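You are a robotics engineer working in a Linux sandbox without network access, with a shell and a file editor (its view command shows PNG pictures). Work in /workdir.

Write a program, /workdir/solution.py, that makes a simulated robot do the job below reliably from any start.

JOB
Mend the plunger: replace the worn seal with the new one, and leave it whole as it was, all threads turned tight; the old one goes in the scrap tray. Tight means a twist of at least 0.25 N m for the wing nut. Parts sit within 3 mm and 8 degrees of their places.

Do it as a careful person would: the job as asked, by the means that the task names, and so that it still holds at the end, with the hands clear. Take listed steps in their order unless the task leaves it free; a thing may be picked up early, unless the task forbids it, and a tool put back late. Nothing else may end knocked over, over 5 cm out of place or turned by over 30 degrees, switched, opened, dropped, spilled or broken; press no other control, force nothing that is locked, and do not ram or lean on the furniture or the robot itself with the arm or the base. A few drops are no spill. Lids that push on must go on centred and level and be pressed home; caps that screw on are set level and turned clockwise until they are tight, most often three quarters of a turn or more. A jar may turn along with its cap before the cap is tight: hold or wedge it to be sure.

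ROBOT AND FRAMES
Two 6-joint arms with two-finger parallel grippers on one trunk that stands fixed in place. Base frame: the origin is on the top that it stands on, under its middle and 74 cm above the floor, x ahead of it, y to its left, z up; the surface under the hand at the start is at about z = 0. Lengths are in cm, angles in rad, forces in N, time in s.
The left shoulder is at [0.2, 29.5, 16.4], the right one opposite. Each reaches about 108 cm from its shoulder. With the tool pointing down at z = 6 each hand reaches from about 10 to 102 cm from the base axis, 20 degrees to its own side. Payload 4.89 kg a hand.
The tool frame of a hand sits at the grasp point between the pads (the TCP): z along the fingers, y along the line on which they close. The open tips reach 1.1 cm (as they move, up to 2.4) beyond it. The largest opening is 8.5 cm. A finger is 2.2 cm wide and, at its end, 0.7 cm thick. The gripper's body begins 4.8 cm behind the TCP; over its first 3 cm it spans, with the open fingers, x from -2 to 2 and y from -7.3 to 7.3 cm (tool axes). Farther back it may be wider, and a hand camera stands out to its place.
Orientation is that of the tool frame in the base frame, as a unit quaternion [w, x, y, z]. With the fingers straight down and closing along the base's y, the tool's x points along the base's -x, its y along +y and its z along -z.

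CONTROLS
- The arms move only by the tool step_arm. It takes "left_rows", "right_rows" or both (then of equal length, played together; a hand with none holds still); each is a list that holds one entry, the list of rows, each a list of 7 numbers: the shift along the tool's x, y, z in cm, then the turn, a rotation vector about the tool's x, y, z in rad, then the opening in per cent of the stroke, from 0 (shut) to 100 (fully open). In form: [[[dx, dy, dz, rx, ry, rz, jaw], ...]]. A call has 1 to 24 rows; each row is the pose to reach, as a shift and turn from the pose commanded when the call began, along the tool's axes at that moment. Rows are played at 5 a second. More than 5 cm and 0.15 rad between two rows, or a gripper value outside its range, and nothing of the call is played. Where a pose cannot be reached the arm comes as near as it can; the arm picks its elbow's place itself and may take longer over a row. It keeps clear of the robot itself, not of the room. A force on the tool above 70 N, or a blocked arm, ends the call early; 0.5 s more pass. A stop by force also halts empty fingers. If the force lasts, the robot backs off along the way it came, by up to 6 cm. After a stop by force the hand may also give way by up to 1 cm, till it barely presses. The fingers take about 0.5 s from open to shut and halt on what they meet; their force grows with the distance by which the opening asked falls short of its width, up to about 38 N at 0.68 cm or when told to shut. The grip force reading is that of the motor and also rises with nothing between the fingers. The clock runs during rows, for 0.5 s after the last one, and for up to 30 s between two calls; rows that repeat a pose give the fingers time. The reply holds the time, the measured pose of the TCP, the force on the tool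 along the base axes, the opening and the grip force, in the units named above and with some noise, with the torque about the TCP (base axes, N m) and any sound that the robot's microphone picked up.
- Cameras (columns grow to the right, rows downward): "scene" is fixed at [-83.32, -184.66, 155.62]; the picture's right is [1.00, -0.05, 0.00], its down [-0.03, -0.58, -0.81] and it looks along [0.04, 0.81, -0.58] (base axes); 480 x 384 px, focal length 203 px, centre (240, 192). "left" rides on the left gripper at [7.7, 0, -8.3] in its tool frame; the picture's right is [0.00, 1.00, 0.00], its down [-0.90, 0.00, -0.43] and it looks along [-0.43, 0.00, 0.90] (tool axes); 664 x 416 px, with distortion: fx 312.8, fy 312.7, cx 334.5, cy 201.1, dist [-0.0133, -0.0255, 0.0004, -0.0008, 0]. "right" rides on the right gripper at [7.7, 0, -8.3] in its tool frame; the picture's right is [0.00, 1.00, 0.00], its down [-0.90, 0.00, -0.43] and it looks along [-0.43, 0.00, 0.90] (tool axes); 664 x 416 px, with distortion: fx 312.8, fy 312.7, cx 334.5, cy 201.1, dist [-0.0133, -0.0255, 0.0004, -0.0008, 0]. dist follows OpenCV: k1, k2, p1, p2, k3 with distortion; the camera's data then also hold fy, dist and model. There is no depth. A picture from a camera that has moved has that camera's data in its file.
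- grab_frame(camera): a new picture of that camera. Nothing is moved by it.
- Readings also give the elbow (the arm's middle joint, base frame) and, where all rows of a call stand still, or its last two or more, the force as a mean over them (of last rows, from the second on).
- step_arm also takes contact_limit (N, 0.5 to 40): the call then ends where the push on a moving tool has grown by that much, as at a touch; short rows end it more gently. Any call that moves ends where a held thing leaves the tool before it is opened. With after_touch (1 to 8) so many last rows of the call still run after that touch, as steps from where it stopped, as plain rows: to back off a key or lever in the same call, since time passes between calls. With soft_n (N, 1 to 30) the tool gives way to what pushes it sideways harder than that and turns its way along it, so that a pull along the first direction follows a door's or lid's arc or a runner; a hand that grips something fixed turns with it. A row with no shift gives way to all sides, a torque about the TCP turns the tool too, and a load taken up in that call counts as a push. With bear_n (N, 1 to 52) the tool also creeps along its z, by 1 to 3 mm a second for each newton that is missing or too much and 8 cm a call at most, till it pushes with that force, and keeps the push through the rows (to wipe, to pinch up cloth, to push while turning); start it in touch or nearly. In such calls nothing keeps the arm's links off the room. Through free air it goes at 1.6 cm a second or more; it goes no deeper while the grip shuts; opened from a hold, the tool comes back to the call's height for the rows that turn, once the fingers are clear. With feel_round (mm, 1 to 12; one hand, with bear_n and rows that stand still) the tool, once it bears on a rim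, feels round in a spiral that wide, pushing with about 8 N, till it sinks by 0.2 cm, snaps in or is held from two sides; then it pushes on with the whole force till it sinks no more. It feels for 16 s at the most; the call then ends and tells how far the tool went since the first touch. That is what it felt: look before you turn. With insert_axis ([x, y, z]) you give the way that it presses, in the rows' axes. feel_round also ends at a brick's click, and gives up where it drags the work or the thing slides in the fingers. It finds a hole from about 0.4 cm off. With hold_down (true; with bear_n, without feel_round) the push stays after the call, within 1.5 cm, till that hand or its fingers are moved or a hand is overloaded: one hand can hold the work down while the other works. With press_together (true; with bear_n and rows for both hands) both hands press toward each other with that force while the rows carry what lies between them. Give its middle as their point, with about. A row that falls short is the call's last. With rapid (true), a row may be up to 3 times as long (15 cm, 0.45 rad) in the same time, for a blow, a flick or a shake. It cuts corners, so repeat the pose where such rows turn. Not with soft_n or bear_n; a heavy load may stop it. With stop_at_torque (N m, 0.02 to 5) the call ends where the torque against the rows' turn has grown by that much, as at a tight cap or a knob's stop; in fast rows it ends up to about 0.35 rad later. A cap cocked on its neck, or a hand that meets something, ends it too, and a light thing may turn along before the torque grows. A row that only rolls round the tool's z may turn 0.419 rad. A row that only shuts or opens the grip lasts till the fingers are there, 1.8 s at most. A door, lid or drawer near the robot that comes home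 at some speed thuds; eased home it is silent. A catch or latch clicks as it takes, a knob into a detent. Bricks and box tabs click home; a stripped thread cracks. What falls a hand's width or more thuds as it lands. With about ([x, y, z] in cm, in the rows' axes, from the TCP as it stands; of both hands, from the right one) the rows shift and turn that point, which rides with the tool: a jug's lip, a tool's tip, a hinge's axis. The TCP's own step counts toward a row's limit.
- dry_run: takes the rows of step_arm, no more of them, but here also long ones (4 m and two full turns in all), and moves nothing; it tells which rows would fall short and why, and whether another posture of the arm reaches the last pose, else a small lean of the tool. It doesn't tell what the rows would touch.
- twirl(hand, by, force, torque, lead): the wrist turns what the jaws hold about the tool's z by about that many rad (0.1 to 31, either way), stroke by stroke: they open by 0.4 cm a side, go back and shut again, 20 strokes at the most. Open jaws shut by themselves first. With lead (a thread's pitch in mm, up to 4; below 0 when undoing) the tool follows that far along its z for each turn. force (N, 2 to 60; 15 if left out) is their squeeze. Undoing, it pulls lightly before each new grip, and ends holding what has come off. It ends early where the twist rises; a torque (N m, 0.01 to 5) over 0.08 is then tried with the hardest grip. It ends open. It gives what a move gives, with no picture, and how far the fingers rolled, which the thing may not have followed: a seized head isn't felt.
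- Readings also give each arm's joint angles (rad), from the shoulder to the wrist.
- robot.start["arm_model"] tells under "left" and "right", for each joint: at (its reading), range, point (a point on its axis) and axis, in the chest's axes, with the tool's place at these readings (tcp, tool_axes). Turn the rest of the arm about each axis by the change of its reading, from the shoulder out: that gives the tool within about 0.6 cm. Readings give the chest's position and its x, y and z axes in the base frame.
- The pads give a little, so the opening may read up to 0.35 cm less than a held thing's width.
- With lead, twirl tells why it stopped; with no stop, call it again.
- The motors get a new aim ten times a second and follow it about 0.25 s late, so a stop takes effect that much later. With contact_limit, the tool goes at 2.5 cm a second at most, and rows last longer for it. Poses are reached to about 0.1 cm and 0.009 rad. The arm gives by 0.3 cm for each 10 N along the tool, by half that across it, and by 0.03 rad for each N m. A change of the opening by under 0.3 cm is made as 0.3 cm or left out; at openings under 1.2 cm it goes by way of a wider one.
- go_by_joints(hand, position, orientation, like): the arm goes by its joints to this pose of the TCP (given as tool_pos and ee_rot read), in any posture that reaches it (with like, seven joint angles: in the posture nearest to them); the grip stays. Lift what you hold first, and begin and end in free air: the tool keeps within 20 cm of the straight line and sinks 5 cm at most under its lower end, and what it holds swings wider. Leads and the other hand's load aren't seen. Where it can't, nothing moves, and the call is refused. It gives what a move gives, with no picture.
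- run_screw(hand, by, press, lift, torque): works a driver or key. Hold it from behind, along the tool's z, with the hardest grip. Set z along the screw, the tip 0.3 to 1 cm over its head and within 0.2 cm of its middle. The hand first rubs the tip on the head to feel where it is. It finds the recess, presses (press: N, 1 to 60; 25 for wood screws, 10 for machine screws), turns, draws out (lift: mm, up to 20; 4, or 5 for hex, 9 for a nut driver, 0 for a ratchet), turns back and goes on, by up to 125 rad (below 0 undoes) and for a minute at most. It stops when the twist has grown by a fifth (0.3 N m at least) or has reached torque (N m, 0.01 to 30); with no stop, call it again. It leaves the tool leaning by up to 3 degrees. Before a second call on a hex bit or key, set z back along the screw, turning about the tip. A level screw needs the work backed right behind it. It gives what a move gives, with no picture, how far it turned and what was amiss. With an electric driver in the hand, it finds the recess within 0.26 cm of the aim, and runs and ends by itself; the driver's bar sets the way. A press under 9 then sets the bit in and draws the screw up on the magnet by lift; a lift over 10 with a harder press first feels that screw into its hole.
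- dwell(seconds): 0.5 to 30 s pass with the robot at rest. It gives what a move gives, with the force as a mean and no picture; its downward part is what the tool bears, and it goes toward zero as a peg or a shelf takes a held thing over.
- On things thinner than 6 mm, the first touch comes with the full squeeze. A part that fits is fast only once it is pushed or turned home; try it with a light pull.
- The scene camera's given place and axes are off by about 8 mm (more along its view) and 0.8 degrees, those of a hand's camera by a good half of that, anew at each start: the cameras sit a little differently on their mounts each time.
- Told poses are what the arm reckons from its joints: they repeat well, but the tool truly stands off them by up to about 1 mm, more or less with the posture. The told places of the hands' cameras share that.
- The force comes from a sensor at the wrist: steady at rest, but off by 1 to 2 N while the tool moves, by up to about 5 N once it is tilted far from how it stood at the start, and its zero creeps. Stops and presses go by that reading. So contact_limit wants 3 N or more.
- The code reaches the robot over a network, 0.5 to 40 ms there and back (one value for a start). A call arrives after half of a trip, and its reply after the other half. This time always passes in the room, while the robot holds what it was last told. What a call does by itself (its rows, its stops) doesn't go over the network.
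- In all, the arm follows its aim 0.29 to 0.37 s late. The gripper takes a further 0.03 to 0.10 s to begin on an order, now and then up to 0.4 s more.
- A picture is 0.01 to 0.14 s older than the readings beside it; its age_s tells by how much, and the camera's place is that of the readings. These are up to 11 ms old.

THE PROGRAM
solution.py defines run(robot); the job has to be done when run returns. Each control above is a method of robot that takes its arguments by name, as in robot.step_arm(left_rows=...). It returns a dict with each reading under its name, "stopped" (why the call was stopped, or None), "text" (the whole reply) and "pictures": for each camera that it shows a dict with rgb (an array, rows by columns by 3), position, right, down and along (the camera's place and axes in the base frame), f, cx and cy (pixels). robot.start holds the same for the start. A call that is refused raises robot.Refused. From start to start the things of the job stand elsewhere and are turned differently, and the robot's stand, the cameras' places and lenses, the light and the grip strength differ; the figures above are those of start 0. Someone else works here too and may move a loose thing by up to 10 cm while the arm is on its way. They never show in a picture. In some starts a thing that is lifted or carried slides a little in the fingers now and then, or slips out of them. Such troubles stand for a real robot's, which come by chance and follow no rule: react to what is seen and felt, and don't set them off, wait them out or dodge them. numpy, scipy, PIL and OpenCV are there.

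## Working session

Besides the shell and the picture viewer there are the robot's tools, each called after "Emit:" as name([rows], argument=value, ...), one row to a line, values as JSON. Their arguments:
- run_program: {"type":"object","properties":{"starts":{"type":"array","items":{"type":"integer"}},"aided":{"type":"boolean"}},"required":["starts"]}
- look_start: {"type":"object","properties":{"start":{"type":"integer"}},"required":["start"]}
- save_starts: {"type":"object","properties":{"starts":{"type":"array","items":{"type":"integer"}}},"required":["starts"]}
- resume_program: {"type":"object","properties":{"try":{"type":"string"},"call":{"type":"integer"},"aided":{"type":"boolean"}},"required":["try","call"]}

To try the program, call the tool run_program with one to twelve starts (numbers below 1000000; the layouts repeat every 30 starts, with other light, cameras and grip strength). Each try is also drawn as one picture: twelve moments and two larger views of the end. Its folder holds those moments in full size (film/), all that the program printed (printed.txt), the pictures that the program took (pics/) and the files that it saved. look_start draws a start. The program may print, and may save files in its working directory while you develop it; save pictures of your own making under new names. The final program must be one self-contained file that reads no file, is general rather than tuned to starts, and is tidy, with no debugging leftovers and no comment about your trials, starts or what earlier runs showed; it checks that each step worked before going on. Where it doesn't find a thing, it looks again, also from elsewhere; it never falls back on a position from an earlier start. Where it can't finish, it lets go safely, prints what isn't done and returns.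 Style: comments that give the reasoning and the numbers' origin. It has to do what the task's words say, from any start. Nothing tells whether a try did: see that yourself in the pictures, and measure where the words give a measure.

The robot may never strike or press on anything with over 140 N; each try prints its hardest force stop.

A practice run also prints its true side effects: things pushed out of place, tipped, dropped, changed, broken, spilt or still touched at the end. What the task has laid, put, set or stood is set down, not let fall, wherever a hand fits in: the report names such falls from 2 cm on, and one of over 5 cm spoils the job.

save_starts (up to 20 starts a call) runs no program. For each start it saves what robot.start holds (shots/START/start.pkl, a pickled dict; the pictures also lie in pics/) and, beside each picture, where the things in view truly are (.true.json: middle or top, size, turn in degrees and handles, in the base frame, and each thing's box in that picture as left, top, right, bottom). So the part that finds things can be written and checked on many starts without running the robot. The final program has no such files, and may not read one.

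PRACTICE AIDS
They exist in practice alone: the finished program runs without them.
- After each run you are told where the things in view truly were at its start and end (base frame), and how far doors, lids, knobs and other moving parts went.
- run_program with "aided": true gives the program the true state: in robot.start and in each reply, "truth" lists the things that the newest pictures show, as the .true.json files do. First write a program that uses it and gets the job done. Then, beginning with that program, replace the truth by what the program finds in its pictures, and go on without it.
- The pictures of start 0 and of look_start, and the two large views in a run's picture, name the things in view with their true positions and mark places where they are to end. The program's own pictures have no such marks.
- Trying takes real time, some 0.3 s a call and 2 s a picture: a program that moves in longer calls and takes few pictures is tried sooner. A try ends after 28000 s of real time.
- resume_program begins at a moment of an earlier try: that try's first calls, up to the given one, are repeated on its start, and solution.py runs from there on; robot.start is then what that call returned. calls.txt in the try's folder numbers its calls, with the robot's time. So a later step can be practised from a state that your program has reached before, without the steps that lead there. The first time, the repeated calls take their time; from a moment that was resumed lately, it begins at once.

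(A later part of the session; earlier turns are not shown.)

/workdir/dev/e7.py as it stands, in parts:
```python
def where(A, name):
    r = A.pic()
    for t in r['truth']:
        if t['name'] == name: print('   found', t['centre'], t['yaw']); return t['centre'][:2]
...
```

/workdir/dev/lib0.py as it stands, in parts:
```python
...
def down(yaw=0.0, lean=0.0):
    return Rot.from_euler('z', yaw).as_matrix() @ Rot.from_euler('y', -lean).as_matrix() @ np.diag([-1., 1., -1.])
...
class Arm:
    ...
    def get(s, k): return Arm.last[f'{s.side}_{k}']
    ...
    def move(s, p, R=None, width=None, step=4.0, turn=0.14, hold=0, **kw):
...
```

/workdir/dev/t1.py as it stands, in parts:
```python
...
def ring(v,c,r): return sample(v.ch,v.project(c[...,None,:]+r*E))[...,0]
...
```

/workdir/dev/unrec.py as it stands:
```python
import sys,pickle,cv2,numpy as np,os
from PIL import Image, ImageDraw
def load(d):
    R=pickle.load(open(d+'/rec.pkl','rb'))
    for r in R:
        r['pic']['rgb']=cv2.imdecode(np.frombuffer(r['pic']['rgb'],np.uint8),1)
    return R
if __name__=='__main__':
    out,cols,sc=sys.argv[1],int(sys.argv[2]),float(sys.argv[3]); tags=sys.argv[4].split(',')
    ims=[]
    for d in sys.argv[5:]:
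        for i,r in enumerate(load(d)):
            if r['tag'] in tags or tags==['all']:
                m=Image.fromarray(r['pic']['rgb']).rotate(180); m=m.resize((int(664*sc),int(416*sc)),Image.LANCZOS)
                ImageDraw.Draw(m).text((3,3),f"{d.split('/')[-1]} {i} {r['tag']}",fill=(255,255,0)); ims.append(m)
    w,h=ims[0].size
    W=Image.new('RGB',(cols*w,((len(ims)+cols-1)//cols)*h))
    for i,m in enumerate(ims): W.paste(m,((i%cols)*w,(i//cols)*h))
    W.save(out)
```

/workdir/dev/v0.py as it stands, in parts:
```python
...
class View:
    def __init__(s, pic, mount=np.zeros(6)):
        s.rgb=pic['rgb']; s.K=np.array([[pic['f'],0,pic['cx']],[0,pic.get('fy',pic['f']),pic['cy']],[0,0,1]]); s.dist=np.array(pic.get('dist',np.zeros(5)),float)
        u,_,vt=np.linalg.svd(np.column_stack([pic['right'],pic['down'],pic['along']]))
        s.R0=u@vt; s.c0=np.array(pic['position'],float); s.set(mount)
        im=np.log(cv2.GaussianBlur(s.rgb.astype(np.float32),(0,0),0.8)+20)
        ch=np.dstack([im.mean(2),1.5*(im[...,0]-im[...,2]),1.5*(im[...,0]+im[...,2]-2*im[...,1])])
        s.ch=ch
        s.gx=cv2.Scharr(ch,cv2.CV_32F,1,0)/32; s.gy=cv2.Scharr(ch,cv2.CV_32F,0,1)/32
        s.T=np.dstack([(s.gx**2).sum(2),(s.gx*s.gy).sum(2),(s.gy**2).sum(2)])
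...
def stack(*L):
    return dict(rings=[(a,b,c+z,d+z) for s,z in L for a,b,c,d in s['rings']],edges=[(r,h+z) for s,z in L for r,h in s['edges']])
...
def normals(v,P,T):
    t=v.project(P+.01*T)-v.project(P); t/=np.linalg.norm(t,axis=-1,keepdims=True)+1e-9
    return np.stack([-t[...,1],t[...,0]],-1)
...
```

```bash
cd /workdir; grep -n -A14 "^seat" runs/010_start3/printed.txt | cut -c1-200; grep -A1 -E "turned(9|10|11)|tighten" runs/010_start3/printed.txt | cut -c1-200 | head -30; grep -E -A1 "felt|home" runs/010_start3/printed.txt | cut -c1-330 | head -20
```

```text
54:seat t 407.3 pos [30.0, -12.0, 16.44] dr [0. 0. 0.] F [0.3, 0.7, 0.5] T [-0.09, 0.03, 0.01] gap 2.27 42.3 stopped in row 7 (right hand): the force
55-     wing nut [30.0, -12.0, 15.2] -94.0 0 [13.8, 16.6]
56- turned0 t 412.3 pos [30.01, -12.05, 16.36] dr [-0.001 -0.001  0.001] F [-0.1, 0.26, 0.1] T [-0.06, -0.02, 0.0] gap 2.27 42.1 
57-     wing nut [30.0, -12.0, 15.1] 86.0 0 [13.7, 16.5]
58- turned1 t 421.5 pos [30.01, -12.02, 16.31] dr [-0.003  0.003 -0.   ] F [0.24, 0.1, -0.07] T [0.05, 0.02, 0.02] gap 2.27 42.1 
59-     wing nut [30.0, -12.0, 15.0] -94.0 0 [13.6, 16.4]
60- turned2 t 430.8 pos [30.0, -12.03, 16.17] dr [-0.004  0.001  0.007] F [-0.01, 0.64, -0.17] T [-0.07, 0.02, -0.02] gap 2.27 41.9 
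61-     wing nut [30.0, -12.0, 14.9] 86.0 0 [13.5, 16.3]
62- turned3 t 440.1 pos [29.99, -12.01, 16.05] dr [0.001 0.001 0.001] F [0.51, 0.05, 0.14] T [0.0, -0.02, 0.0] gap 2.27 41.9 
63-     wing nut [30.0, -12.0, 14.8] -94.0 0 [13.4, 16.2]
64- turned4 t 449.5 pos [30.02, -12.04, 16.02] dr [-0.001  0.001 -0.   ] F [-0.38, 0.16, -0.32] T [-0.01, -0.07, -0.01] gap 2.27 41.8 
65-     wing nut [30.0, -12.0, 14.7] 85.0 0 [13.3, 16.1]
66- turned5 t 458.8 pos [30.0, -12.01, 15.91] dr [-0.004  0.001  0.001] F [0.0, 0.48, 0.22] T [-0.04, -0.01, 0.0] gap 2.27 41.7 
67-     wing nut [30.0, -12.0, 14.6] -95.0 0 [13.2, 16.0]
68- turned6 t 468.1 pos [30.03, -12.03, 15.8] dr [-0.003 -0.     0.001] F [-0.07, 0.71, -0.05] T [-0.08, 0.13, 0.01] gap 2.27 41.7 
 turned9 t 495.9 pos [30.01, -12.05, 15.54] dr [-0.001  0.001 -0.001] F [-0.63, -0.04, 0.14] T [-0.03, -0.06, 0.0] gap 2.27 41.8 
     wing nut [30.0, -12.0, 14.3] -95.0 0 [12.9, 15.7]
 turned10 t 505.5 pos [30.0, -12.0, 15.42] dr [0. 0. 0.] F [0.56, 0.58, 0.38] T [-0.04, -0.05, -0.1] gap 2.27 41.6 stopped in row 18 (right hand): the torq
     wing nut [30.0, -12.0, 14.2] 85.0 0 [12.8, 15.6]
 tighten t 506.9 pos [30.0, -12.0, 15.42] dr [-0.     0.     0.012] F [0.4, 0.45, 0.4] T [-0.13, 0.06, 0.25] gap 2.27 42.3 
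     wing nut [30.0, -12.0, 14.2] 84.0 0 [12.8, 15.6]
 tighten t 508.4 pos [30.0, -12.0, 15.42] dr [-0.     0.     0.009] F [0.11, 0.32, 0.13] T [-0.03, 0.04, 0.31] gap 2.27 41.5 
     wing nut [30.0, -12.0, 14.2] 81.0 0 [12.8, 15.6]
 tighten t 509.8 pos [30.0, -12.0, 15.42] dr [-0.     0.     0.015] F [-0.11, 0.45, 0.34] T [-0.08, -0.02, 0.28] gap 2.27 42.0 
     wing nut [30.0, -12.0, 14.2] 79.0 0 [12.8, 15.6]
 tighten t 511.2 pos [30.0, -12.0, 15.42] dr [-0.001  0.002  0.012] F [0.19, 0.02, 0.26] T [-0.04, 0.04, 0.34] gap 2.27 42.0 
     wing nut [30.0, -12.0, 14.2] 77.0 0 [12.8, 15.6]
 tighten t 512.6 pos [30.01, -12.0, 15.42] dr [0.    0.003 0.016] F [0.47, 0.09, 0.16] T [-0.05, 0.08, 0.33] gap 2.27 42.0 
     wing nut [30.0, -12.0, 14.2] 75.0 0 [12.8, 15.6]
 tighten t 514.0 pos [30.01, -12.0, 15.42] dr [0.    0.006 0.011] F [0.12, 0.35, 0.35] T [-0.08, 0.03, 0.34] gap 2.27 41.6 
     wing nut [30.0, -12.0, 14.2] 72.0 0 [12.8, 15.6]
 tighten t 515.5 pos [30.0, -11.99, 15.41] dr [-0.001 -0.003  0.011] F [-0.31, 0.17, 0.24] T [-0.04, -0.04, 0.33] gap 2.27 42.0 
     wing nut [30.0, -12.0, 14.2] 72.0 0 [12.8, 15.6]
 tighten t 516.9 pos [30.0, -11.98, 15.41] dr [-0.002 -0.001  0.017] F [0.14, 0.44, 0.68] T [0.03, -0.01, 0.27] gap 2.27 41.8 
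     wing nut [30.0, -12.0, 14.2] 72.0 0 [12.8, 15.6]
 tighten t 518.3 pos [30.0, -11.98, 15.41] dr [-0.002 -0.001  0.012] F [0.17, 0.89, 0.21] T [-0.13, -0.02, 0.23] gap 2.27 41.4 
     wing nut [30.0, -12.0, 14.2] 72.0 0 [12.8, 15.6]
 tighten t 519.7 pos [30.0, -11.98, 15.41] dr [-0.002 -0.001  0.009] F [-0.36, 0.21, -0.28] T [-0.02, -0.07, 0.21] gap 2.27 41.9 
     wing nut [30.0, -12.0, 14.2] 72.0 0 [12.8, 15.6]
 tighten t 521.1 pos [30.01, -11.97, 15.41] dr [-0.002 -0.001  0.006] F [-0.09, 0.49, -0.1] T [-0.07, -0.03, 0.16] gap 2.27 41.8 
     wing nut [30.0, -12.0, 14.2] 72.0 0 [12.8, 15.6]
 tighten t 522.5 pos [30.01, -11.97, 15.41] dr [-0.003 -0.003  0.006] F [-0.17, 0.58, 0.11] T [-0.08, -0.03, 0.1] gap 2.27 41.6 
     wing nut [30.0, -12.0, 14.2] 72.0 0 [12.8, 15.6]
 felt t 305.3 pos [30.19, -11.99, 19.75] dr [0. 0. 0.] F [0.29, 0.23, 0.01] T [-0.06, 0.01, 0.0] gap 0.0 34.4 
     new seal [24.2, -31.6, 0.8] -23.0 0 [0.0, 1.6]
--
 home t 308.7 pos [30.21, -11.95, 16.21] dr [0. 0. 0.] F [0.8, -0.3, 0.6] T [0.02, 0.08, 0.02] gap 0.0 33.7 stopped in row 14 (left hand): the force
     new seal [24.2, -31.6, 0.8] -23.0 0 [0.0, 1.6]
--
 felt t 339.2 pos [30.01, -12.02, 11.42] dr [0. 0. 0.] F [-0.63, 0.43, -1.55] T [-0.02, 0.02, 0.01] gap 4.08 42.1  the right tool went since the first touch: [-0.23, -0.2, -6.22]
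     brass spacer [30.0, -12.0, 9.0] -90.0 4 [7.5, 10.6]
--
 home t 340.8 pos [29.96, -12.01, 10.47] dr [-0.002  0.006  0.002] F [-1.1, 0.4, 0.0] T [-0.02, -0.07, 0.02] gap 4.08 41.4 
     brass spacer [30.0, -12.0, 8.1] -89.0 2 [6.6, 9.6]
--
 felt t 364.4 pos [29.91, -12.09, 12.0] dr [0. 0. 0.] F [-0.27, 1.03, 1.58] T [-0.05, 0.03, 0.0] gap 5.2 42.0 stopped in row 3 (right hand): it sank a the right tool went since the first touch: [-0.05, 0.12, -4.3]
     seal [30.0, -12.1, 10.2] -90.0 0 [9.4, 11.0]
--
 home t 365.4 pos [29.92, -12.1, 12.11] dr [-0.     0.002  0.002] F [-0.2, 0.3, -0.3] T [-0.02, -0.02, 0.0] gap 5.2 41.8 
     seal [30.0, -12.1, 10.3] -90.0 0 [9.5, 11.1]
--
 felt t 387.9 pos [29.99, -12.03, 13.49] dr [0. 0. 0.] F [0.48, 0.47, 0.13] T [-0.08, -0.03, 0.01] gap 3.0 41.4 stopped in row 3 (right hand): it sank a the right tool went since the first touch: [0.2, -0.02, -3.91]
     follower [30.0, -12.0, 11.1] -90.0 0 [9.8, 12.4]
```

```bash
cd /workdir; cat > src/a_geom.py <<'E'
"""Replace the worn seal of a pump plunger.

The plunger stands upright in a clamp. From the flange up, its rod carries the worn seal, a spacer,
a sound seal, a follower and a wing nut. The right arm undoes the nut, lays the parts out on the
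bench, sets the worn seal in the scrap tray, rebuilds the stack on the new seal and tightens the nut.
The left arm only keeps out of the way. Lengths are in cm, angles in rad, forces in N.
"""
import itertools

import cv2
import numpy as np
from scipy.optimize import least_squares
from scipy.spatial.transform import Rotation

X, Y, Z = np.eye(3)


class Trouble(Exception):
    """A step did not work out; the message says which."""


def turn(vector):
    return Rotation.from_rotvec(vector).as_matrix()


def wrap(angle, period=2 * np.pi):
    return (angle + period / 2) % period - period / 2


def grid(*axes):
    return np.stack(np.meshgrid(*axes, indexing="ij"), -1).reshape(-1, len(axes))


def span(reach, step):
    n = int(round(reach / step))
    return np.arange(-n, n + 1) * step


def flat_distance(a, b):
    return np.linalg.norm(np.asarray(a)[..., :2] - np.asarray(b)[..., :2], axis=-1)


# ---------------------------------------------------------------- the things

class Shape:
    """A turned part, upright on the origin.

    rings: its body, as tubes (inner radius, outer radius, foot, top);
    edges: the circles (radius, height) that show in a picture;
    wing: the outline (radius, height) of one of two wings along x.
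    """

    def __init__(self, rings, edges, wing=None):
        self.rings, self.edges, self.wing = rings, edges, wing
        self.radius = max([ring[1] for ring in rings] + [r for r, _ in wing or []])
        self.height = max([ring[3] for ring in rings] + [z for _, z in wing or []])

    @staticmethod
    def stacked(layers):
        return Shape([(a, b, foot + z, top + z) for s, z in layers for a, b, foot, top in s.rings],
                     [(r, h + z) for s, z in layers for r, h in s.edges])

    def outline(self, eye, pitch=0.25):
        """Points and tangents of the edges that an eye at this place (in the part's frame) sees."""
        points, tangents = [], []

        def line(a, b):
            n = max(1, int(round(np.linalg.norm(b - a) / pitch)))
            points.append(a + np.outer((np.arange(n) + 0.5) / n, b - a))
            tangents.append(np.tile((b - a) / np.linalg.norm(b - a), (n, 1)))

        for r, z in self.edges:
            a = np.linspace(0, 2 * np.pi, max(24, int(2 * np.pi * r / pitch)), endpoint=False)
            points.append(np.c_[r * np.cos(a), r * np.sin(a), np.full_like(a, z)])
            tangents.append(np.c_[-np.sin(a), np.cos(a), np.zeros_like(a)])
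        away, bearing = np.hypot(eye[0], eye[1]), np.arctan2(eye[1], eye[0])
        for _, r, foot, top in self.rings:
            for side in (-1, 1) if away > r else ():
                flank = turn(Z * (bearing + side * np.arccos(r / away))) @ X * r
                line(flank + foot * Z, flank + top * Z)
        if self.wing:
            for side, face in itertools.product((-1, 1), (-WING / 2, WING / 2)):
                corners = np.array([(side * r, face, z) for r, z in self.wing])
                for a, b in zip(corners, corners[1:]):
                    line(a, b)
        points, tangents = np.vstack(points), np.vstack(tangents)

        sight = eye - points
        sight /= np.linalg.norm(sight, axis=1, keepdims=True)
        ray = points[:, None] + sight[:, None] * np.arange(0.08, 1.5 * self.height + 4, 0.1)[:, None]
        r, z = np.hypot(ray[..., 0], ray[..., 1]), ray[..., 2]
        hidden = np.zeros(r.shape, bool)
        for inner, outer, foot, top in self.rings:
            hidden |= (r > inner + 0.01) & (r < outer - 0.01) & (z > foot - 0.001) & (z < top + 0.001)
        if self.wing:
            within = np.abs(ray[..., 1]) < WING / 2 - 0.01
            for (r0, z0), (r1, z1) in zip(self.wing, self.wing[1:] + self.wing[:1]):
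                within &= (r1 - r0) * (z - z0) > (z1 - z0) * (np.abs(ray[..., 0]) - r0)
            hidden |= within
        seen = ~hidden.any(1)
        return points[seen], tangents[seen]


# The sizes are those of this make of plunger, as the jaws and close pictures measure them.
WING = 0.5          # a wing's thickness
PITCH = 0.175       # of the rod's thread
ROD_TOP = 13.85
SEAL = Shape([(0.7, 2.3, 0, 0.4), (2.3, 2.6, 0, 1.6)],
             [(2.6, 1.6), (2.3, 1.6), (2.6, 0), (2.3, 0.4), (0.7, 0.4), (0.7, 0)])
SPACER = Shape([(0.7, 2.04, 0, 2.8)], [(2.04, 2.8), (2.04, 0), (0.75, 2.8), (0.75, 0)])
FOLLOWER = Shape([(0.65, 2.05, 0, 0.8), (0.65, 1.5, 0.8, 2.6)],
                 [(2.05, 0), (2.05, 0.8), (1.5, 0.8), (1.5, 2.6), (0.65, 2.6), (0.65, 0)])
NUT = Shape([(0.6, 1.135, 0, 1.2)], [(1.135, 0), (1.135, 1.2), (0.6, 1.2), (0.6, 0)],
            [(1.13, 0.35), (2.3, 1.15), (2.8, 1.9), (2.8, 2.45), (2.45, 2.8), (1.9, 2.8), (1.3, 2.2), (0.95, 1.2)])
ROD = Shape([(0, 0.6, 6.6, ROD_TOP), (0, 2.35, 6.1, 6.6)], [(0.5, ROD_TOP), (0.6, 6.6), (2.35, 6.6), (2.35, 6.1)])
TRAY = np.array([14.0, 11.0, 2.4])
TRAY_FLOOR, TRAY_WALL = 0.4, 0.7
LEAFLET_WIDTH, LEAFLET_DEPTH, LEAFLET_HEIGHT = 42.0, 19.3, 26.5
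LEAFLET_SLOPE = 13.4 / 26.5     # its face leans back by so much for each cm of height


class Part:
    """width: across the jaws; tips: the finger tips' height over its foot; seat: its foot's height on the rod."""

    def __init__(self, name, shape, width, tips, seat):
        self.name, self.shape, self.width, self.tips, self.seat = name, shape, width, tips, seat
        self.place = None       # its foot's middle while it lies on the bench
        self.axes = np.eye(3)

    @property
    def heading(self):
        return np.arctan2(self.axes[1, 0], self.axes[0, 0])


# ---------------------------------------------------------------- the hand and the room round it

STROKE = 8.5
RIGHT_BASE = np.array([6.0, -42.0, 0.0])


def attitude(yaw, lean=0.0):
    """The tool's axes, fingers down. yaw: where the camera looks to; lean: the tips swing that way."""
    return turn(Z * yaw) @ turn(-Y * lean) @ np.diag([-1.0, 1.0, -1.0])


def tip(gap):
    """How far the tips reach beyond the TCP: they ride on 5.75 cm links, from 1.1 open to 2.4 shut."""
    return np.sqrt(5.75 ** 2 - (gap / 2 - 0.55) ** 2) - 3.3


def finger_boxes(gap):
    """The fingers in the tool frame, as (low corner, high corner)."""
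    y, z = gap / 2, tip(gap)
    one = [((-1.1, y, z - 2.0), (1.1, y + 0.9, z)), ((-1.1, y, z - 3.8), (1.1, y + 1.6, z - 2.0)),
           ((-2.0, y - 0.5, -4.8), (2.0, y + 3.2, z - 3.8))]
    other = [((a[0], -b[1], a[2]), (b[0], -a[1], b[2])) for a, b in one]
    return np.array(one + other)


def hand_points(gap):
    """Points on the skin of the fingers, the linkage, the body, the camera and the wrist (tool frame)."""
    boxes = [*finger_boxes(gap), ((-2, -7.2, -9.5), (2, 7.2, -4.8)), ((-5.5, -3.9, -20), (3.9, 3.9, -7)),
             ((3.9, -2, -11.5), (10, 2, -7.3)), ((-5, -5, -30), (5, 5, -20))]
    points = []
    for low, high in np.array(boxes, float):
        step = 1.2 if low[2] > -15 else 2.5
        block = grid(*[np.linspace(a, b, int(np.ceil((b - a) / step)) + 1) for a, b in zip(low, high)])
        points.append(block[(np.isclose(block, low) | np.isclose(block, high)).any(1)])
    return np.vstack(points)


class Block:
    """A convex obstacle, as the planes round it."""

    def __init__(self, normals, offsets, origin, heading=0.0):
        self.normals = np.array(normals, float) @ turn(Z * heading).T
        self.offsets = np.array(offsets, float) + self.normals[:, :2] @ np.array(origin[:2], float)

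    @staticmethod
    def box(origin, half_x, half_y, foot, top, heading=0.0):
        return Block([X, -X, Y, -Y, Z, -Z], [half_x, half_x, half_y, half_y, top, -foot], origin, heading)

    @staticmethod
    def post(origin, radius, top):
        a = np.arange(12) * np.pi / 6
        return Block([*np.c_[np.cos(a), np.sin(a), 0 * a], Z], [radius] * 12 + [top], origin)

    def distance(self, points):
        """Never more than the true distance; below zero inside."""
        return (points @ self.normals.T - self.offsets).max(-1)


# The robot's own mast (pole, foot and cross bar) and the bases of its arms.
ROBOT_BLOCKS = [Block.post((0, 0), 2.5, 200), Block.post((0, 0), 5.6, 9), Block.box((0, 0), 7.9, 2.5, 9, 12.2),
                Block.post((6, 42), 8, 23), Block.post(RIGHT_BASE, 8, 23)]


def leaflet_block(foot, heading):
    """foot: the middle of its front edge; heading: the way from there to its back."""
    face = np.array([-1, 0, LEAFLET_SLOPE]) / np.hypot(1, LEAFLET_SLOPE)
    return Block([face, X, Y, -Y, Z], [0, LEAFLET_DEPTH, LEAFLET_WIDTH / 2, LEAFLET_WIDTH / 2, LEAFLET_HEIGHT],
                 foot, heading)


def tray_blocks(middle, heading):
    walls = []
    for quarter in range(4):
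        out, along = TRAY[quarter % 2] / 2, TRAY[1 - quarter % 2] / 2
        way = heading + quarter * np.pi / 2
        walls.append(Block.box(middle + turn(Z * way) @ X * (out - TRAY_WALL / 2), TRAY_WALL / 2, along, -5, TRAY[2], way))
    return walls


def clearance(points, blocks):
    return np.min([block.distance(points).min(-1) for block in blocks], 0)

E
cat > src/b_eyes.py <<'E'

# ---------------------------------------------------------------- seeing

LIGHT, WARM, RED = range(3)


class View:
    """A hand camera's picture with its pose.

    mount corrects the told pose (a shift and a turn in the camera's axes). Colours are kept as
    logarithms, so that shade and exposure cancel: LIGHT, WARM (red over blue) and RED (red over green,
    beyond what is warm). Wood is warm, a sound seal warmer, paper and steel are not; only the tray is RED.
    """

    def __init__(self, picture, mount):
        self.focal = np.array([picture["f"], picture.get("fy", picture["f"])], float)
        self.middle = np.array([picture["cx"], picture["cy"]], float)
        self.dist = np.array(picture.get("dist", np.zeros(5)), float)
        u, _, vt = np.linalg.svd(np.column_stack([picture["right"], picture["down"], picture["along"]]))
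        self.told_axes, self.told_eye = u @ vt, np.array(picture["position"], float)
        self.remount(mount)
        log = np.log(cv2.GaussianBlur(picture["rgb"].astype(np.float32), (0, 0), 0.8) + 20)
        red, green, blue = np.moveaxis(log, 2, 0)
        self.colours = np.dstack([log.mean(2), red - blue, red + blue - 2 * green])
        weighted = self.colours * np.float32([1, 1.5, 1.5])
        gx, gy = (cv2.Scharr(weighted, cv2.CV_32F, *order) / 32 for order in ((1, 0), (0, 1)))
        self.tensor = np.dstack([(gx * gx).sum(2), (gx * gy).sum(2), (gy * gy).sum(2)])
        self.hand = None        # TCP, tool axes and opening, for what the fingers hide

    def remount(self, mount):
        self.eye = self.told_eye + self.told_axes @ mount[:3]
        self.axes = self.told_axes @ turn(mount[3:])

    def project(self, points):
        q = (points - self.eye) @ self.axes
        x, y = np.moveaxis(q[..., :2] / np.maximum(q[..., 2:], 1e-3), -1, 0)
        r2 = np.minimum(x * x + y * y, 2.2)         # the lens model holds to the picture's corners only
        k1, k2, p1, p2, k3 = self.dist
        k = 1 + r2 * (k1 + r2 * (k2 + r2 * k3))
        bent = np.stack([x * k + 2 * p1 * x * y + p2 * (r2 + 2 * x * x),
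                         y * k + 2 * p2 * x * y + p1 * (r2 + 2 * y * y)], -1)
        return self.middle + self.focal * bent

    def sample(self, image, points):
        pixels = np.clip(self.project(points).reshape(-1, 2), -9, 9999).astype(np.float32)
        padded = np.pad(pixels, ((0, -len(pixels) % 1024), (0, 0))).reshape(-1, 1024, 2)
        values = cv2.remap(image, padded, None, cv2.INTER_LINEAR).reshape(-1, 3)
        return values[:len(pixels)].reshape(*points.shape[:-1], 3)

    def sees(self, points):
        """Which of the points are in the picture and not behind the hand."""
        pixels = self.project(points)
        seen = ((pixels > 2) & (pixels < np.array(self.colours.shape[1::-1]) - 3)).all(-1)
        tcp, axes, gap = self.hand
        start, way = (self.eye - tcp) @ axes, (points - self.eye) @ axes + 1e-9
        for low, high in [*finger_boxes(gap), np.array([(-2, -7.3, -9), (2, 7.3, -4.8)])]:
            a, b = (low - 0.1 - start) / way, (high + 0.1 - start) / way
            enter, leave = np.minimum(a, b).max(-1), np.maximum(a, b).min(-1)
            seen &= (enter > leave) | (enter > 1) | (leave < 0)
        return seen

    def edges(self, points, normals):
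        """The squared colour gradient across the given edges, and in all."""
        xx, xy, yy = np.moveaxis(self.sample(self.tensor, points), -1, 0)
        nx, ny = normals.T
        return np.maximum(xx * nx * nx + 2 * xy * nx * ny + yy * ny * ny, 0), xx + yy


class Fit:
    """A shape laid on a picture, with its foot's middle at place."""

    def __init__(self, view, shape, place, axes):
        self.view, self.shape, self.place, self.axes = view, shape, np.array(place, float), axes
        points, tangents = shape.outline((view.eye - self.place) @ axes)
        points, tangents = points @ axes.T, tangents @ axes.T
        seen = view.sees(points + self.place)
        self.share = seen.mean()
        keep = seen if self.share > 0.1 else slice(None)
        self.points, tangents = points[keep], tangents[keep]
        along = view.project(self.place + self.points + 0.01 * tangents) - view.project(self.place + self.points)
        self.normals = along[:, ::-1] * (-1, 1) / (np.linalg.norm(along, axis=1, keepdims=True) + 1e-9)

    def strength(self, points):
        """Peaks sharply where the edges lie; the logarithm keeps one glint from outweighing the rest."""
        return np.log1p(np.sqrt(self.view.edges(points, self.normals)[0]) / 0.1).mean(-1)

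    def agreement(self, points):
        """1 where every edge runs as the shape's does, 0 on a random ground; 0.03 is the grain's gradient."""
        across, whole = self.view.edges(points, self.normals)
        return ((2 * across - whole) / (whole + 0.03 ** 2)).mean(-1)

    @property
    def match(self):
        return float(self.agreement(self.place + self.points)) if self.share > 0.1 else 0.0

    def polished(self, shifts, spins=(), first=0.05):
        """Climbs to the best pose nearby; shifts and spins are the ways that it may move."""
        fit = self
        for step in first / 2 ** np.arange(4):
            pivot = fit.points.mean(0)
            moves = grid(*[(0, -1, 1)] * len(shifts)) @ np.array(shifts) * step
            turns = [turn(s @ np.array(spins) * step / 2) for s in grid(*[(0, -1, 1)] * len(spins))] if spins else [np.eye(3)]
            place, axes, points = fit.place + pivot, np.eye(3), fit.points - pivot
            for _ in range(8):
                scores = np.array([fit.strength((place + moves)[:, None] + points @ (t @ axes).T) for t in turns])
                i, j = np.unravel_index(scores.argmax(), scores.shape)
                if i == j == 0:
                    break
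                place, axes = place + moves[j], turns[i] @ axes
            fit = Fit(fit.view, fit.shape, place - axes @ pivot, axes @ fit.axes)
        return fit


def best_fit(view, shape, poses, offsets):
    """The best of the poses (place, axes), each tried with all the offsets."""
    best = None
    for place, axes in poses:
        fit = Fit(view, shape, place, axes)
        points = (fit.place + offsets)[:, None] + fit.points
        scores = fit.strength(points) + fit.agreement(points)
        if best is None or scores.max() > best[0]:
            best = scores.max(), fit.place + offsets[scores.argmax()], axes
    return Fit(view, shape, *best[1:])


def fit_plunger(view, shape, near, reach):
    """Finds the plunger round near. The distance is left free: the told camera may be 2 cm off along its view."""
    sight = near + 11 * Z - view.eye
    sight /= -sight[2]
    poses = [(near + sight * depth, np.eye(3)) for depth in span(min(2.1, 2 * reach), 0.7)]
    return best_fit(view, shape, poses, grid(span(reach, 0.12), span(reach, 0.12), [0])).polished([X, Y, 5 * sight])


def solve_mount(sightings):
    """The camera's mount and the rod's foot from sightings (view, the point of the rod at 11 cm, as told).

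    A sighting is good to 0.03 cm across the line of sight and 0.2 cm along it; the task gives the
    mount's spread (about 0.5 cm and 0.5 degrees, more along the view).
    """
    def misfit(x):
        terms = [x[:6] / (0.5, 0.5, 1.2, 0.009, 0.009, 0.009)]
        for view, seen in sightings:
            view.remount(x[:6])
            error = (np.array([x[6], x[7], 11]) - view.eye) @ view.axes - seen
            along = seen / np.linalg.norm(seen)
            terms += [np.cross(error, along) / (0.002 * np.linalg.norm(seen)), [error @ along / (0.012 * np.linalg.norm(seen))]]
        return np.concatenate(terms)

    view, seen = sightings[-1]
    x = least_squares(misfit, [0] * 6 + list(view.eye + view.axes @ seen)[:2], loss="soft_l1").x
    return x[:6], np.array([x[6], x[7], 0]), np.abs(misfit(x)[6:]).max()


class BenchMap:
    """What a view shows of the bench in front of the robot, seen from straight above at one height."""
    CELL = 0.25

    def __init__(self, view, height):
        xs, ys = np.arange(-5, 70, self.CELL), np.arange(-60, 60, self.CELL)
        self.points = grid(xs, ys, [height]).reshape(len(xs), len(ys), 3)
        self.seen = view.sees(self.points)
        self.colours = view.sample(view.colours, self.points)

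    def blur(self, image, sigma):
        return cv2.GaussianBlur(image.astype(np.float32), (0, 0), sigma / self.CELL)

    def contrast(self):
        """The colours less those of the wood round about: the median over 15 cm, which no part fills."""
        filled = np.where(self.seen[..., None], self.colours, np.median(self.colours[self.seen], 0))
        low, high = filled.min((0, 1)), filled.max((0, 1)) + 1e-6
        levels = ((filled - low) / (high - low) * 255).astype(np.uint8)
        return filled - (cv2.medianBlur(levels, 61) / 255 * (high - low) + low)

    def peaks(self, score, floor, count):
        top = (score == cv2.dilate(score, np.ones((13, 13)))) & (score > floor) & self.seen
        return self.points[top][np.argsort(-score[top])][:count] * (1, 1, 0)


def find_plunger(view, shape):
    """The clamp and the steel parts are cold on the warm wood; the stack's edges tell it from printed ones."""
    bench = BenchMap(view, 4.0)
    fits = [fit_plunger(view, shape, spot, 2.4)
            for spot in bench.peaks(bench.blur(-bench.contrast()[..., WARM], 2.0), 0.08, 8)]
    return max(fits, key=lambda fit: fit.match, default=None)


def find_leaflet(views):
    """Lays the foot and the lower sides of the leaflet where pale paper meets warm wood: foot, heading, contrast."""
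    half, inward, rim = LEAFLET_WIDTH / 2, [], []
    up = np.array([LEAFLET_SLOPE, 0, 1])
    for y in np.linspace(1 - half, half - 1, 21):
        rim.append(y * Y), inward.append(up)
    for side, z in itertools.product((-1, 1), np.linspace(1, 8, 6)):
        rim.append(side * half * Y + z * up), inward.append(-side * Y)
    rim, inward = np.array(rim), np.array(inward)

    def contrast(feet, heading, width):
        total = 0
        for view in views:
            inner, outer = (view.sample(view.colours, feet[:, None] + (rim + k * width * inward) @ turn(Z * heading).T)
                            for k in (1, -1))
            step = np.clip(outer[..., WARM] - inner[..., WARM], -0.25, 0.25)
            total = total + np.where((inner[..., LIGHT] > 4.4) & (outer[..., LIGHT] > 3), step, 0).mean(1)
        return total / len(views)

    foot, heading = np.array([42.0, -10.0, 0.0]), 0.0
    for reach, step, swing, width in ((36, 1.0, 0.8, 1.0), (1.5, 0.25, 0.06, 0.4)):
        feet = foot + grid(span(reach * 0.7, step), span(reach, step), [0])
        headings = heading + span(swing, step / 20)
        scores = np.array([contrast(feet, h, width) for h in headings])
        i, j = np.unravel_index(scores.argmax(), scores.shape)
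        foot, heading = feet[j], headings[i]
    return foot, heading, scores.max()


def find_tray(view):
    """Lays the tray's rim round the largest red patch: middle, heading and the share of the rim that shows."""
    bench = BenchMap(view, TRAY[2])
    red = bench.seen & (bench.colours[..., RED] - np.median(bench.colours[bench.seen][:, RED]) > 0.25)
    count, labels, stats, _ = cv2.connectedComponentsWithStats(red.astype(np.uint8))
    areas = stats[1:, cv2.CC_STAT_AREA] * bench.CELL ** 2
    if count < 2 or areas.max() < 0.25 * TRAY[0] * TRAY[1]:
        return None
    middle = bench.points[labels == 1 + areas.argmax()].mean(0)
    rim, outward = [], []
    for quarter in range(4):
        axes = turn(Z * quarter * np.pi / 2)
        for along in span(TRAY[1 - quarter % 2] / 2 - 1.5, 1.0):
            rim.append(axes @ (TRAY[quarter % 2] / 2, along, 0)), outward.append(axes @ X)
    rim, outward = np.array(rim), np.array(outward)

    def steps(middles, heading, width):
        """The outside is taken at the bench's height too, for the near wall is red as well."""
        axes = turn(Z * heading)
        inner = middles[:, None] + (rim - width * outward) @ axes.T
        outer = middles[:, None] + (rim + width * outward) @ axes.T
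        foot = outer - TRAY[2] * Z - 0.3 * outward @ axes.T
        wood = np.minimum(*(view.sample(view.colours, p)[..., RED] for p in (outer, foot)))
        return np.clip((view.sample(view.colours, inner)[..., RED] - wood) / 0.3, 0, 1)

    heading = 0.0
    for reach, step, swing, width in ((4, 0.5, np.pi / 2, 0.6), (0.6, 0.1, 0.1, 0.25)):
        middles = middle + grid(span(reach, step), span(reach, step), [0])
        headings = heading + span(swing, step / 6)
        scores = np.array([steps(middles, h, width).mean(1) for h in headings])
        i, j = np.unravel_index(scores.argmax(), scores.shape)
        middle, heading = middles[j], headings[i]
    return middle * (1, 1, 0), heading, scores.max()


def loose_spots(view, blocks):
    """Places where something of a part's size stands out from the wood and no known obstacle is in the way."""
    bench = BenchMap(view, 1.2)
    contrast = bench.contrast()
    odd = np.linalg.norm(contrast * (0.4, 1, 1), axis=2).astype(np.float32)
    odd = cv2.morphologyEx(np.minimum(odd, 0.3), cv2.MORPH_OPEN, np.ones((3, 3)))   # wipes out the planks' seams
    spots = bench.peaks(bench.blur(odd, 1.3), 0.05, 200) + 1.2 * Z
    return [spot * (1, 1, 0) for spot in spots if not shadowed(view, spot, blocks)][:12]


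def shadowed(view, point, blocks):
    line = point + np.outer(np.linspace(0, 0.9, 60), view.eye - point)
    return clearance(line, blocks) < 0


def fit_standing(view, shape, near, reach):
    """Finds a part that stands upright at the height of near."""
    headings = np.arange(0, np.pi, np.pi / 16) if shape.wing else [0.0]
    fit = best_fit(view, shape, [(near, turn(Z * h)) for h in headings], grid(span(reach, 0.12), span(reach, 0.12), [0]))
    return fit.polished([X, Y], [Z] if shape.wing else ())


def fit_held(view, shape, place, axes):
    """Finds a held part. The pads leave it three ways to move: along them, and round the line between them."""
    x, y, z = view.hand[1].T
    grip = view.hand[0] + z * (tip(view.hand[2]) - 0.6)
    poses = [(grip + turn(y * a) @ (place - grip), turn(y * a) @ axes) for a in span(0.56, 0.08)]
    offsets = grid(span(1.2, 0.12), span(0.96, 0.12) + 0.48) @ np.array([x, z])
    return best_fit(view, shape, poses, offsets).polished([x, y, z], [y])

E
cat > dev/t4.py <<'E'
import sys,time; sys.path.insert(0,'dev')
exec(open('src/a_geom.py').read()+open('src/b_eyes.py').read())
from unrec import load
np.set_printoptions(precision=2,suppress=True,linewidth=200)
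W=Shape.stacked([(ROD,0),(SEAL,6.6),(SPACER,7),(SEAL,9.8),(FOLLOWER,10.2),(NUT,12.8)])
def V(r,m):
    v=View(r['pic'],m); v.hand=(r['pos'],r['rot'],r['gap']); return v
for s in map(int,sys.argv[1:] or range(30)):
    R=load(f'data/c{s}'); T={}
    for r in R:
        for t in r['truth']:
            if 'centre' in t: T[t['name']]=t
    t0=time.time()
    X0=np.array([*T['follower']['centre'][:2],0]); m=np.zeros(6)
    f=find_plunger(V(R[1],m),W); e0=f.place-X0; q0=f.match
    S=[]; ms=[]
    v=f.view; S.append((v,(f.place+11*Z-v.eye)@v.axes)); m,rod,bad=solve_mount(S)
    for k,r in enumerate(R[2:7]):
        v=V(r,m); f=fit_plunger(v,W,rod,1.6 if k<3 else .6); ms.append(f.match)
        S.append((v,(f.place+11*Z-v.eye)@v.axes)); m,rod,bad=solve_mount(S)
    nf=fit_standing(V(R[3],m),NUT,rod+12.8*Z,0.1)
    foot,h,c=find_leaflet([V(R[0],m),V(R[1],m)]); L=T['leaflet']; lh=np.radians(L['yaw']+90); lf=np.array(L['centre'])*(1,1,0)-turn(Z*lh)@X*9.65
    tr=find_tray(V(R[1],m)); TT=T['scrap tray']
    blocks=ROBOT_BLOCKS+[leaflet_block(foot,h),Block.post(rod,3,15.6),Block.post(rod,4,4),Block.box(tr[0],7.5,6,-5,2.6,tr[1])]
    v=V(R[1],m); sp=loose_spots(v,blocks); fs=sorted([fit_standing(v,SEAL,p,1.8) for p in sp],key=lambda f:-f.match)
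    N=np.array(T['new seal']['centre'])*(1,1,0); g=fit_standing(V(R[7],m),SEAL,fs[0].place,1)
    print(s,'P %.2f'%q0,'%.2f'%min(ms),(rod-X0)[:2],'%.1f'%bad,'wing %d %.2f'%(np.degrees(np.arctan2(nf.axes[1,0],nf.axes[0,0])),nf.match),'L',(foot-lf)[:2],'%.2f %.2f'%(h-lh,c),'T',(tr[0]-TT['centre'])[:2],'%.2f %.2f'%(wrap(tr[1]-np.radians(TT['yaw']),np.pi),tr[2]),'N',(fs[0].place-N)[:2],np.array([f.match for f in fs[:2]]),(g.place-N-(rod-X0))[:2],'%.2f'%g.match,'%.0fs'%(time.time()-t0))
E
python dev/t4.py
```

```text
0 P 0.78 0.73 [0.05 0.11] 3.7 wing 89 0.66 L [0.04 0.21] 0.00 0.23 T [0.12 0.15] -0.02 1.00 N [-0.02  0.23] [0.87 0.24] [-0.1  -0.09] 0.89 12s
1 P 0.77 0.73 [0.09 0.08] 2.4 wing 90 0.72 L [0.26 0.06] -0.00 0.24 T [ 0.11 -0.52] -0.05 1.00 N [0.15 0.21] [0.87 0.2 ] [-0.03 -0.08] 0.88 12s
2 P 0.76 0.74 [-0.03  0.01] 3.0 wing 89 0.66 L [ 0.02 -0.09] 0.01 0.25 T [-0.05 -0.27] -0.02 1.00 N [-0.    0.13] [0.86 0.23] [-0.03 -0.02] 0.86 13s
3 P 0.77 0.74 [0.02 0.06] 3.3 wing 90 0.71 L [0.05 0.07] -0.00 0.25 T [-0.07 -0.11] -0.02 1.00 N [0.09 0.12] [0.85 0.27] [-0.03 -0.04] 0.86 12s
4 P 0.77 0.68 [-0.08  0.08] 3.0 wing 90 0.67 L [-0.07 -0.07] 0.00 0.25 T [ 0.09 -0.32] -0.00 0.77 N [-0.07  0.14] [0.87 0.19] [-0.04 -0.1 ] 0.91 12s
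5 P 0.76 0.70 [ 0.06 -0.08] 1.7 wing 89 0.65 L [ 0.23 -0.06] -0.01 0.25 T [ 0.03 -0.56] -0.03 1.00 N [ 0.17 -0.14] [0.89 0.28] [ 0.01 -0.09] 0.87 12s
6 P 0.74 0.72 [-0.03 -0.07] 1.9 wing 90 0.68 L [ 0.1  -0.01] 0.00 0.20 T [-0.05 -0.12] -0.02 1.00 N [-0.05 -0.15] [0.88 0.32] [-0.04 -0.08] 0.86 13s
7 P 0.80 0.74 [0.06 0.07] 4.3 wing 89 0.68 L [0.04 0.19] -0.01 0.22 T [ 0.17 -0.18] -0.04 1.00 N [0.08 0.28] [0.88 0.2 ] [0.01 0.04] 0.90 13s
8 P 0.74 0.73 [0.01 0.05] 2.3 wing 89 0.68 L [0.31 0.06] 0.00 0.24 T [-0.11 -0.17] -0.04 1.00 N [0.14 0.15] [0.85 0.2 ] [ 0.01 -0.04] 0.91 13s
9 P 0.78 0.73 [-0.03 -0.06] 2.7 wing 89 0.66 L [0.06 0.06] -0.01 0.25 T [ 0.02 -0.4 ] 0.00 1.00 N [-0.06 -0.02] [0.8  0.27] [-0.02 -0.04] 0.86 14s
10 P 0.74 0.73 [-0.01  0.05] 3.1 wing 90 0.67 L [0.27 0.05] 0.00 0.22 T [-0.38 -0.21] -0.03 1.00 N [ 0.03 -0.02] [0.87 0.19] [-0.03 -0.07] 0.89 11s
11 P 0.57 0.00 [28.91 57.03] 11.8 wing 0 0.00 L [-1.91 -0.59] -0.10 0.12 T [0.5  0.53] -0.09 1.00 N [-2.55  0.2 ] [0.8  0.59] [-29.75 -57.19] 0.81 12s
12 P 0.43 0.00 [22.58 53.64] 8.7 wing 0 0.00 L [-2.2  -3.54] -0.12 0.12 T [ 0.26 -3.57] -0.09 0.95 N [-3.19 -1.36] [0.84 0.49] [-26.52 -55.14] 0.03 13s
13 P 0.77 0.74 [-0.12 -0.02] 3.7 wing 90 0.69 L [-0.21 -0.21] 0.00 0.25 T [-0.13 -0.19] -0.04 1.00 N [-0.17  0.03] [0.88 0.26] [-0.04 -0.01] 0.90 13s
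14 P 0.76 0.75 [-0.12  0.03] 2.7 wing 89 0.66 L [ 0.11 -0.09] 0.00 0.23 T [-0.31 -0.36] -0.00 0.76 N [-0.17  0.1 ] [0.88 0.21] [-0.08 -0.03] 0.92 13s
15 P 0.75 0.74 [ 0.07 -0.1 ] 2.3 wing 90 0.69 L [ 0.28 -0.07] -0.00 0.21 T [-0.25 -0.27] -0.05 1.00 N [ 0.07 -0.1 ] [0.86 0.14] [-0.01 -0.03] 0.88 13s
16 P 0.63 0.66 [-0.03  0.04] 2.2 wing 90 0.68 L [0.18 0.33] -0.01 0.22 T [-0.13 -0.31] -0.00 1.00 N [0.09 0.21] [0.84 0.25] [-0.03 -0.02] 0.88 13s
17 P 0.48 0.00 [20.28 51.79] 8.4 wing 0 0.00 L [-2.32 -1.21] -0.09 0.11 T [-0.97 -3.73] -0.09 0.58 N [-2.77 -0.39] [0.78 0.59] [-23.98 -50.86] 0.06 12s
18 P 0.60 0.69 [-0.1   0.08] 2.2 wing 90 0.65 L [0.02 0.19] 0.01 0.22 T [-0.31 -0.11] -0.01 1.00 N [-0.2   0.15] [0.88 0.16] [ 0.01 -0.04] 0.88 13s
19 P 0.62 0.73 [ 0.05 -0.07] 0.8 wing 90 0.68 L [ 0.   -0.03] -0.00 0.23 T [ 0.35 -0.74] 0.02 0.70 N [ 0.1  -0.15] [0.89 0.19] [ 0.01 -0.07] 0.90 14s
20 P 0.78 0.73 [ 0.04 -0.1 ] 4.1 wing 89 0.68 L [ 0.14 -0.19] -0.01 0.23 T [-0.12 -0.18] -0.03 1.00 N [ 0.15 -0.21] [0.88 0.22] [ 0.01 -0.08] 0.89 13s
21 P 0.53 0.00 [-27.23 -40.49] 8.4 wing 0 0.00 L [-2.27  0.43] -0.01 0.15 T [-2.53 -1.77] -0.03 0.72 N [-1.99  0.9 ] [0.82 0.29] [26.11 39.79] 0.68 13s
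22 P 0.65 0.72 [ 0.02 -0.15] 2.6 wing 90 0.67 L [ 0.06 -0.09] -0.00 0.24 T [ 0.01 -0.35] -0.03 1.00 N [0.05 0.04] [0.84 0.15] [-0.06 -0.03] 0.87 14s
23 P 0.77 0.74 [-0.03 -0.07] 2.6 wing 89 0.64 L [ 0.19 -0.11] -0.01 0.24 T [-0.12 -0.23] -0.02 1.00 N [-0.02 -0.04] [0.84 0.26] [-0.02 -0.06] 0.87 13s
24 P 0.75 0.75 [0.03 0.11] 2.8 wing 90 0.71 L [0.2  0.06] 0.01 0.25 T [-0.31 -0.3 ] 0.01 0.79 N [0.07 0.13] [0.88 0.19] [-0.09 -0.04] 0.90 12s
25 P 0.39 0.00 [ 16.74 -16.92] 11.7 wing 131 0.00 L [ 0.13 -1.51] -0.03 0.15 T [ 1.04 -0.6 ] -0.05 1.00 N [ 0.78 -1.11] [0.84 0.54] [-16.24  15.97] 0.87 12s
26 P 0.72 0.71 [-0.11 -0.04] 3.0 wing 90 0.66 L [ 0.18 -0.13] 0.01 0.24 T [-0.42 -0.34] -0.06 1.00 N [-0.19  0.01] [0.85 0.18] [-0.   -0.03] 0.87 12s
27 P 0.42 0.00 [ 25.84 -38.11] 15.2 wing 155 0.00 L [-1.4  -4.93] 0.04 0.11 T [-2.6  -4.17] 0.06 1.00 N [-1.04 -5.54] [0.85 0.61] [-27.6   33.17] 0.10 11s
28 P 0.80 0.76 [0.04 0.01] 4.1 wing 90 0.67 L [0.08 0.33] -0.00 0.22 T [-0.13 -0.21] -0.01 1.00 N [0.19 0.05] [0.84 0.11] [ 0.01 -0.1 ] 0.88 11s
29 P 0.75 0.72 [-0.03  0.05] 2.1 wing 89 0.67 L [0.15 0.08] 0.00 0.22 T [-0.07 -0.39] -0.03 1.00 N [0.06 0.08] [0.85 0.14] [ 0.01 -0.06] 0.88 13s
```

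```bash
cd /workdir; cat > dev/t5.py <<'E'
import sys,time; sys.path.insert(0,'dev')
exec(open('src/a_geom.py').read()+open('src/b_eyes.py').read())
from unrec import load
np.set_printoptions(precision=2,suppress=True,linewidth=200)
W=Shape.stacked([(ROD,0),(SEAL,6.6),(SPACER,7),(SEAL,9.8),(FOLLOWER,10.2),(NUT,12.8)])
def V(r,m):
    v=View(r['pic'],m); v.hand=(r['pos'],r['rot'],r['gap']); return v
for s in (11,12,17,21,25,27,16,18):
    R=load(f'data/c{s}'); T={t['name']:t for t in R[3]['truth']}; X0=np.array([*T['follower']['centre'][:2],0])
    v=V(R[1],np.zeros(6)); b=BenchMap(v,4.0); sc=b.blur(-b.contrast()[...,WARM],2.0)
    P=b.peaks(sc,.03,60); d=flat_distance(P,X0); k=d.argmin()
    f=fit_plunger(v,W,X0,1.2)
    print(s,'rank',k,'of',len(P),P[k]-X0,'fit',f.place-X0,round(f.match,2))
E
python dev/t5.py
```

```text
11 rank 8 of 20 [-0.75  1.75  0.  ] fit [-0.05 -0.33 -2.13] 0.82
12 rank 10 of 25 [-1.25 -1.75  0.  ] fit [ 0.21  0.02 -1.73] 0.72
17 rank 9 of 20 [-0.75  2.5   0.  ] fit [ 0.12 -0.04 -2.44] 0.77
21 rank 14 of 29 [-1.75 -1.    0.  ] fit [-0.55 -0.29 -1.97] 0.74
25 rank 10 of 24 [-0.5   2.25  0.  ] fit [ 0.28 -0.26 -2.35] 0.77
27 rank 8 of 22 [-0.25 -0.75  0.  ] fit [ 0.19  0.1  -2.22] 0.52
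16 rank 6 of 19 [-1.5  -1.25  0.  ] fit [-0.39  0.15 -1.79] 0.63
18 rank 2 of 15 [-1.25 -2.75  0.  ] fit [-0.07 -0.35 -0.89] 0.6
```

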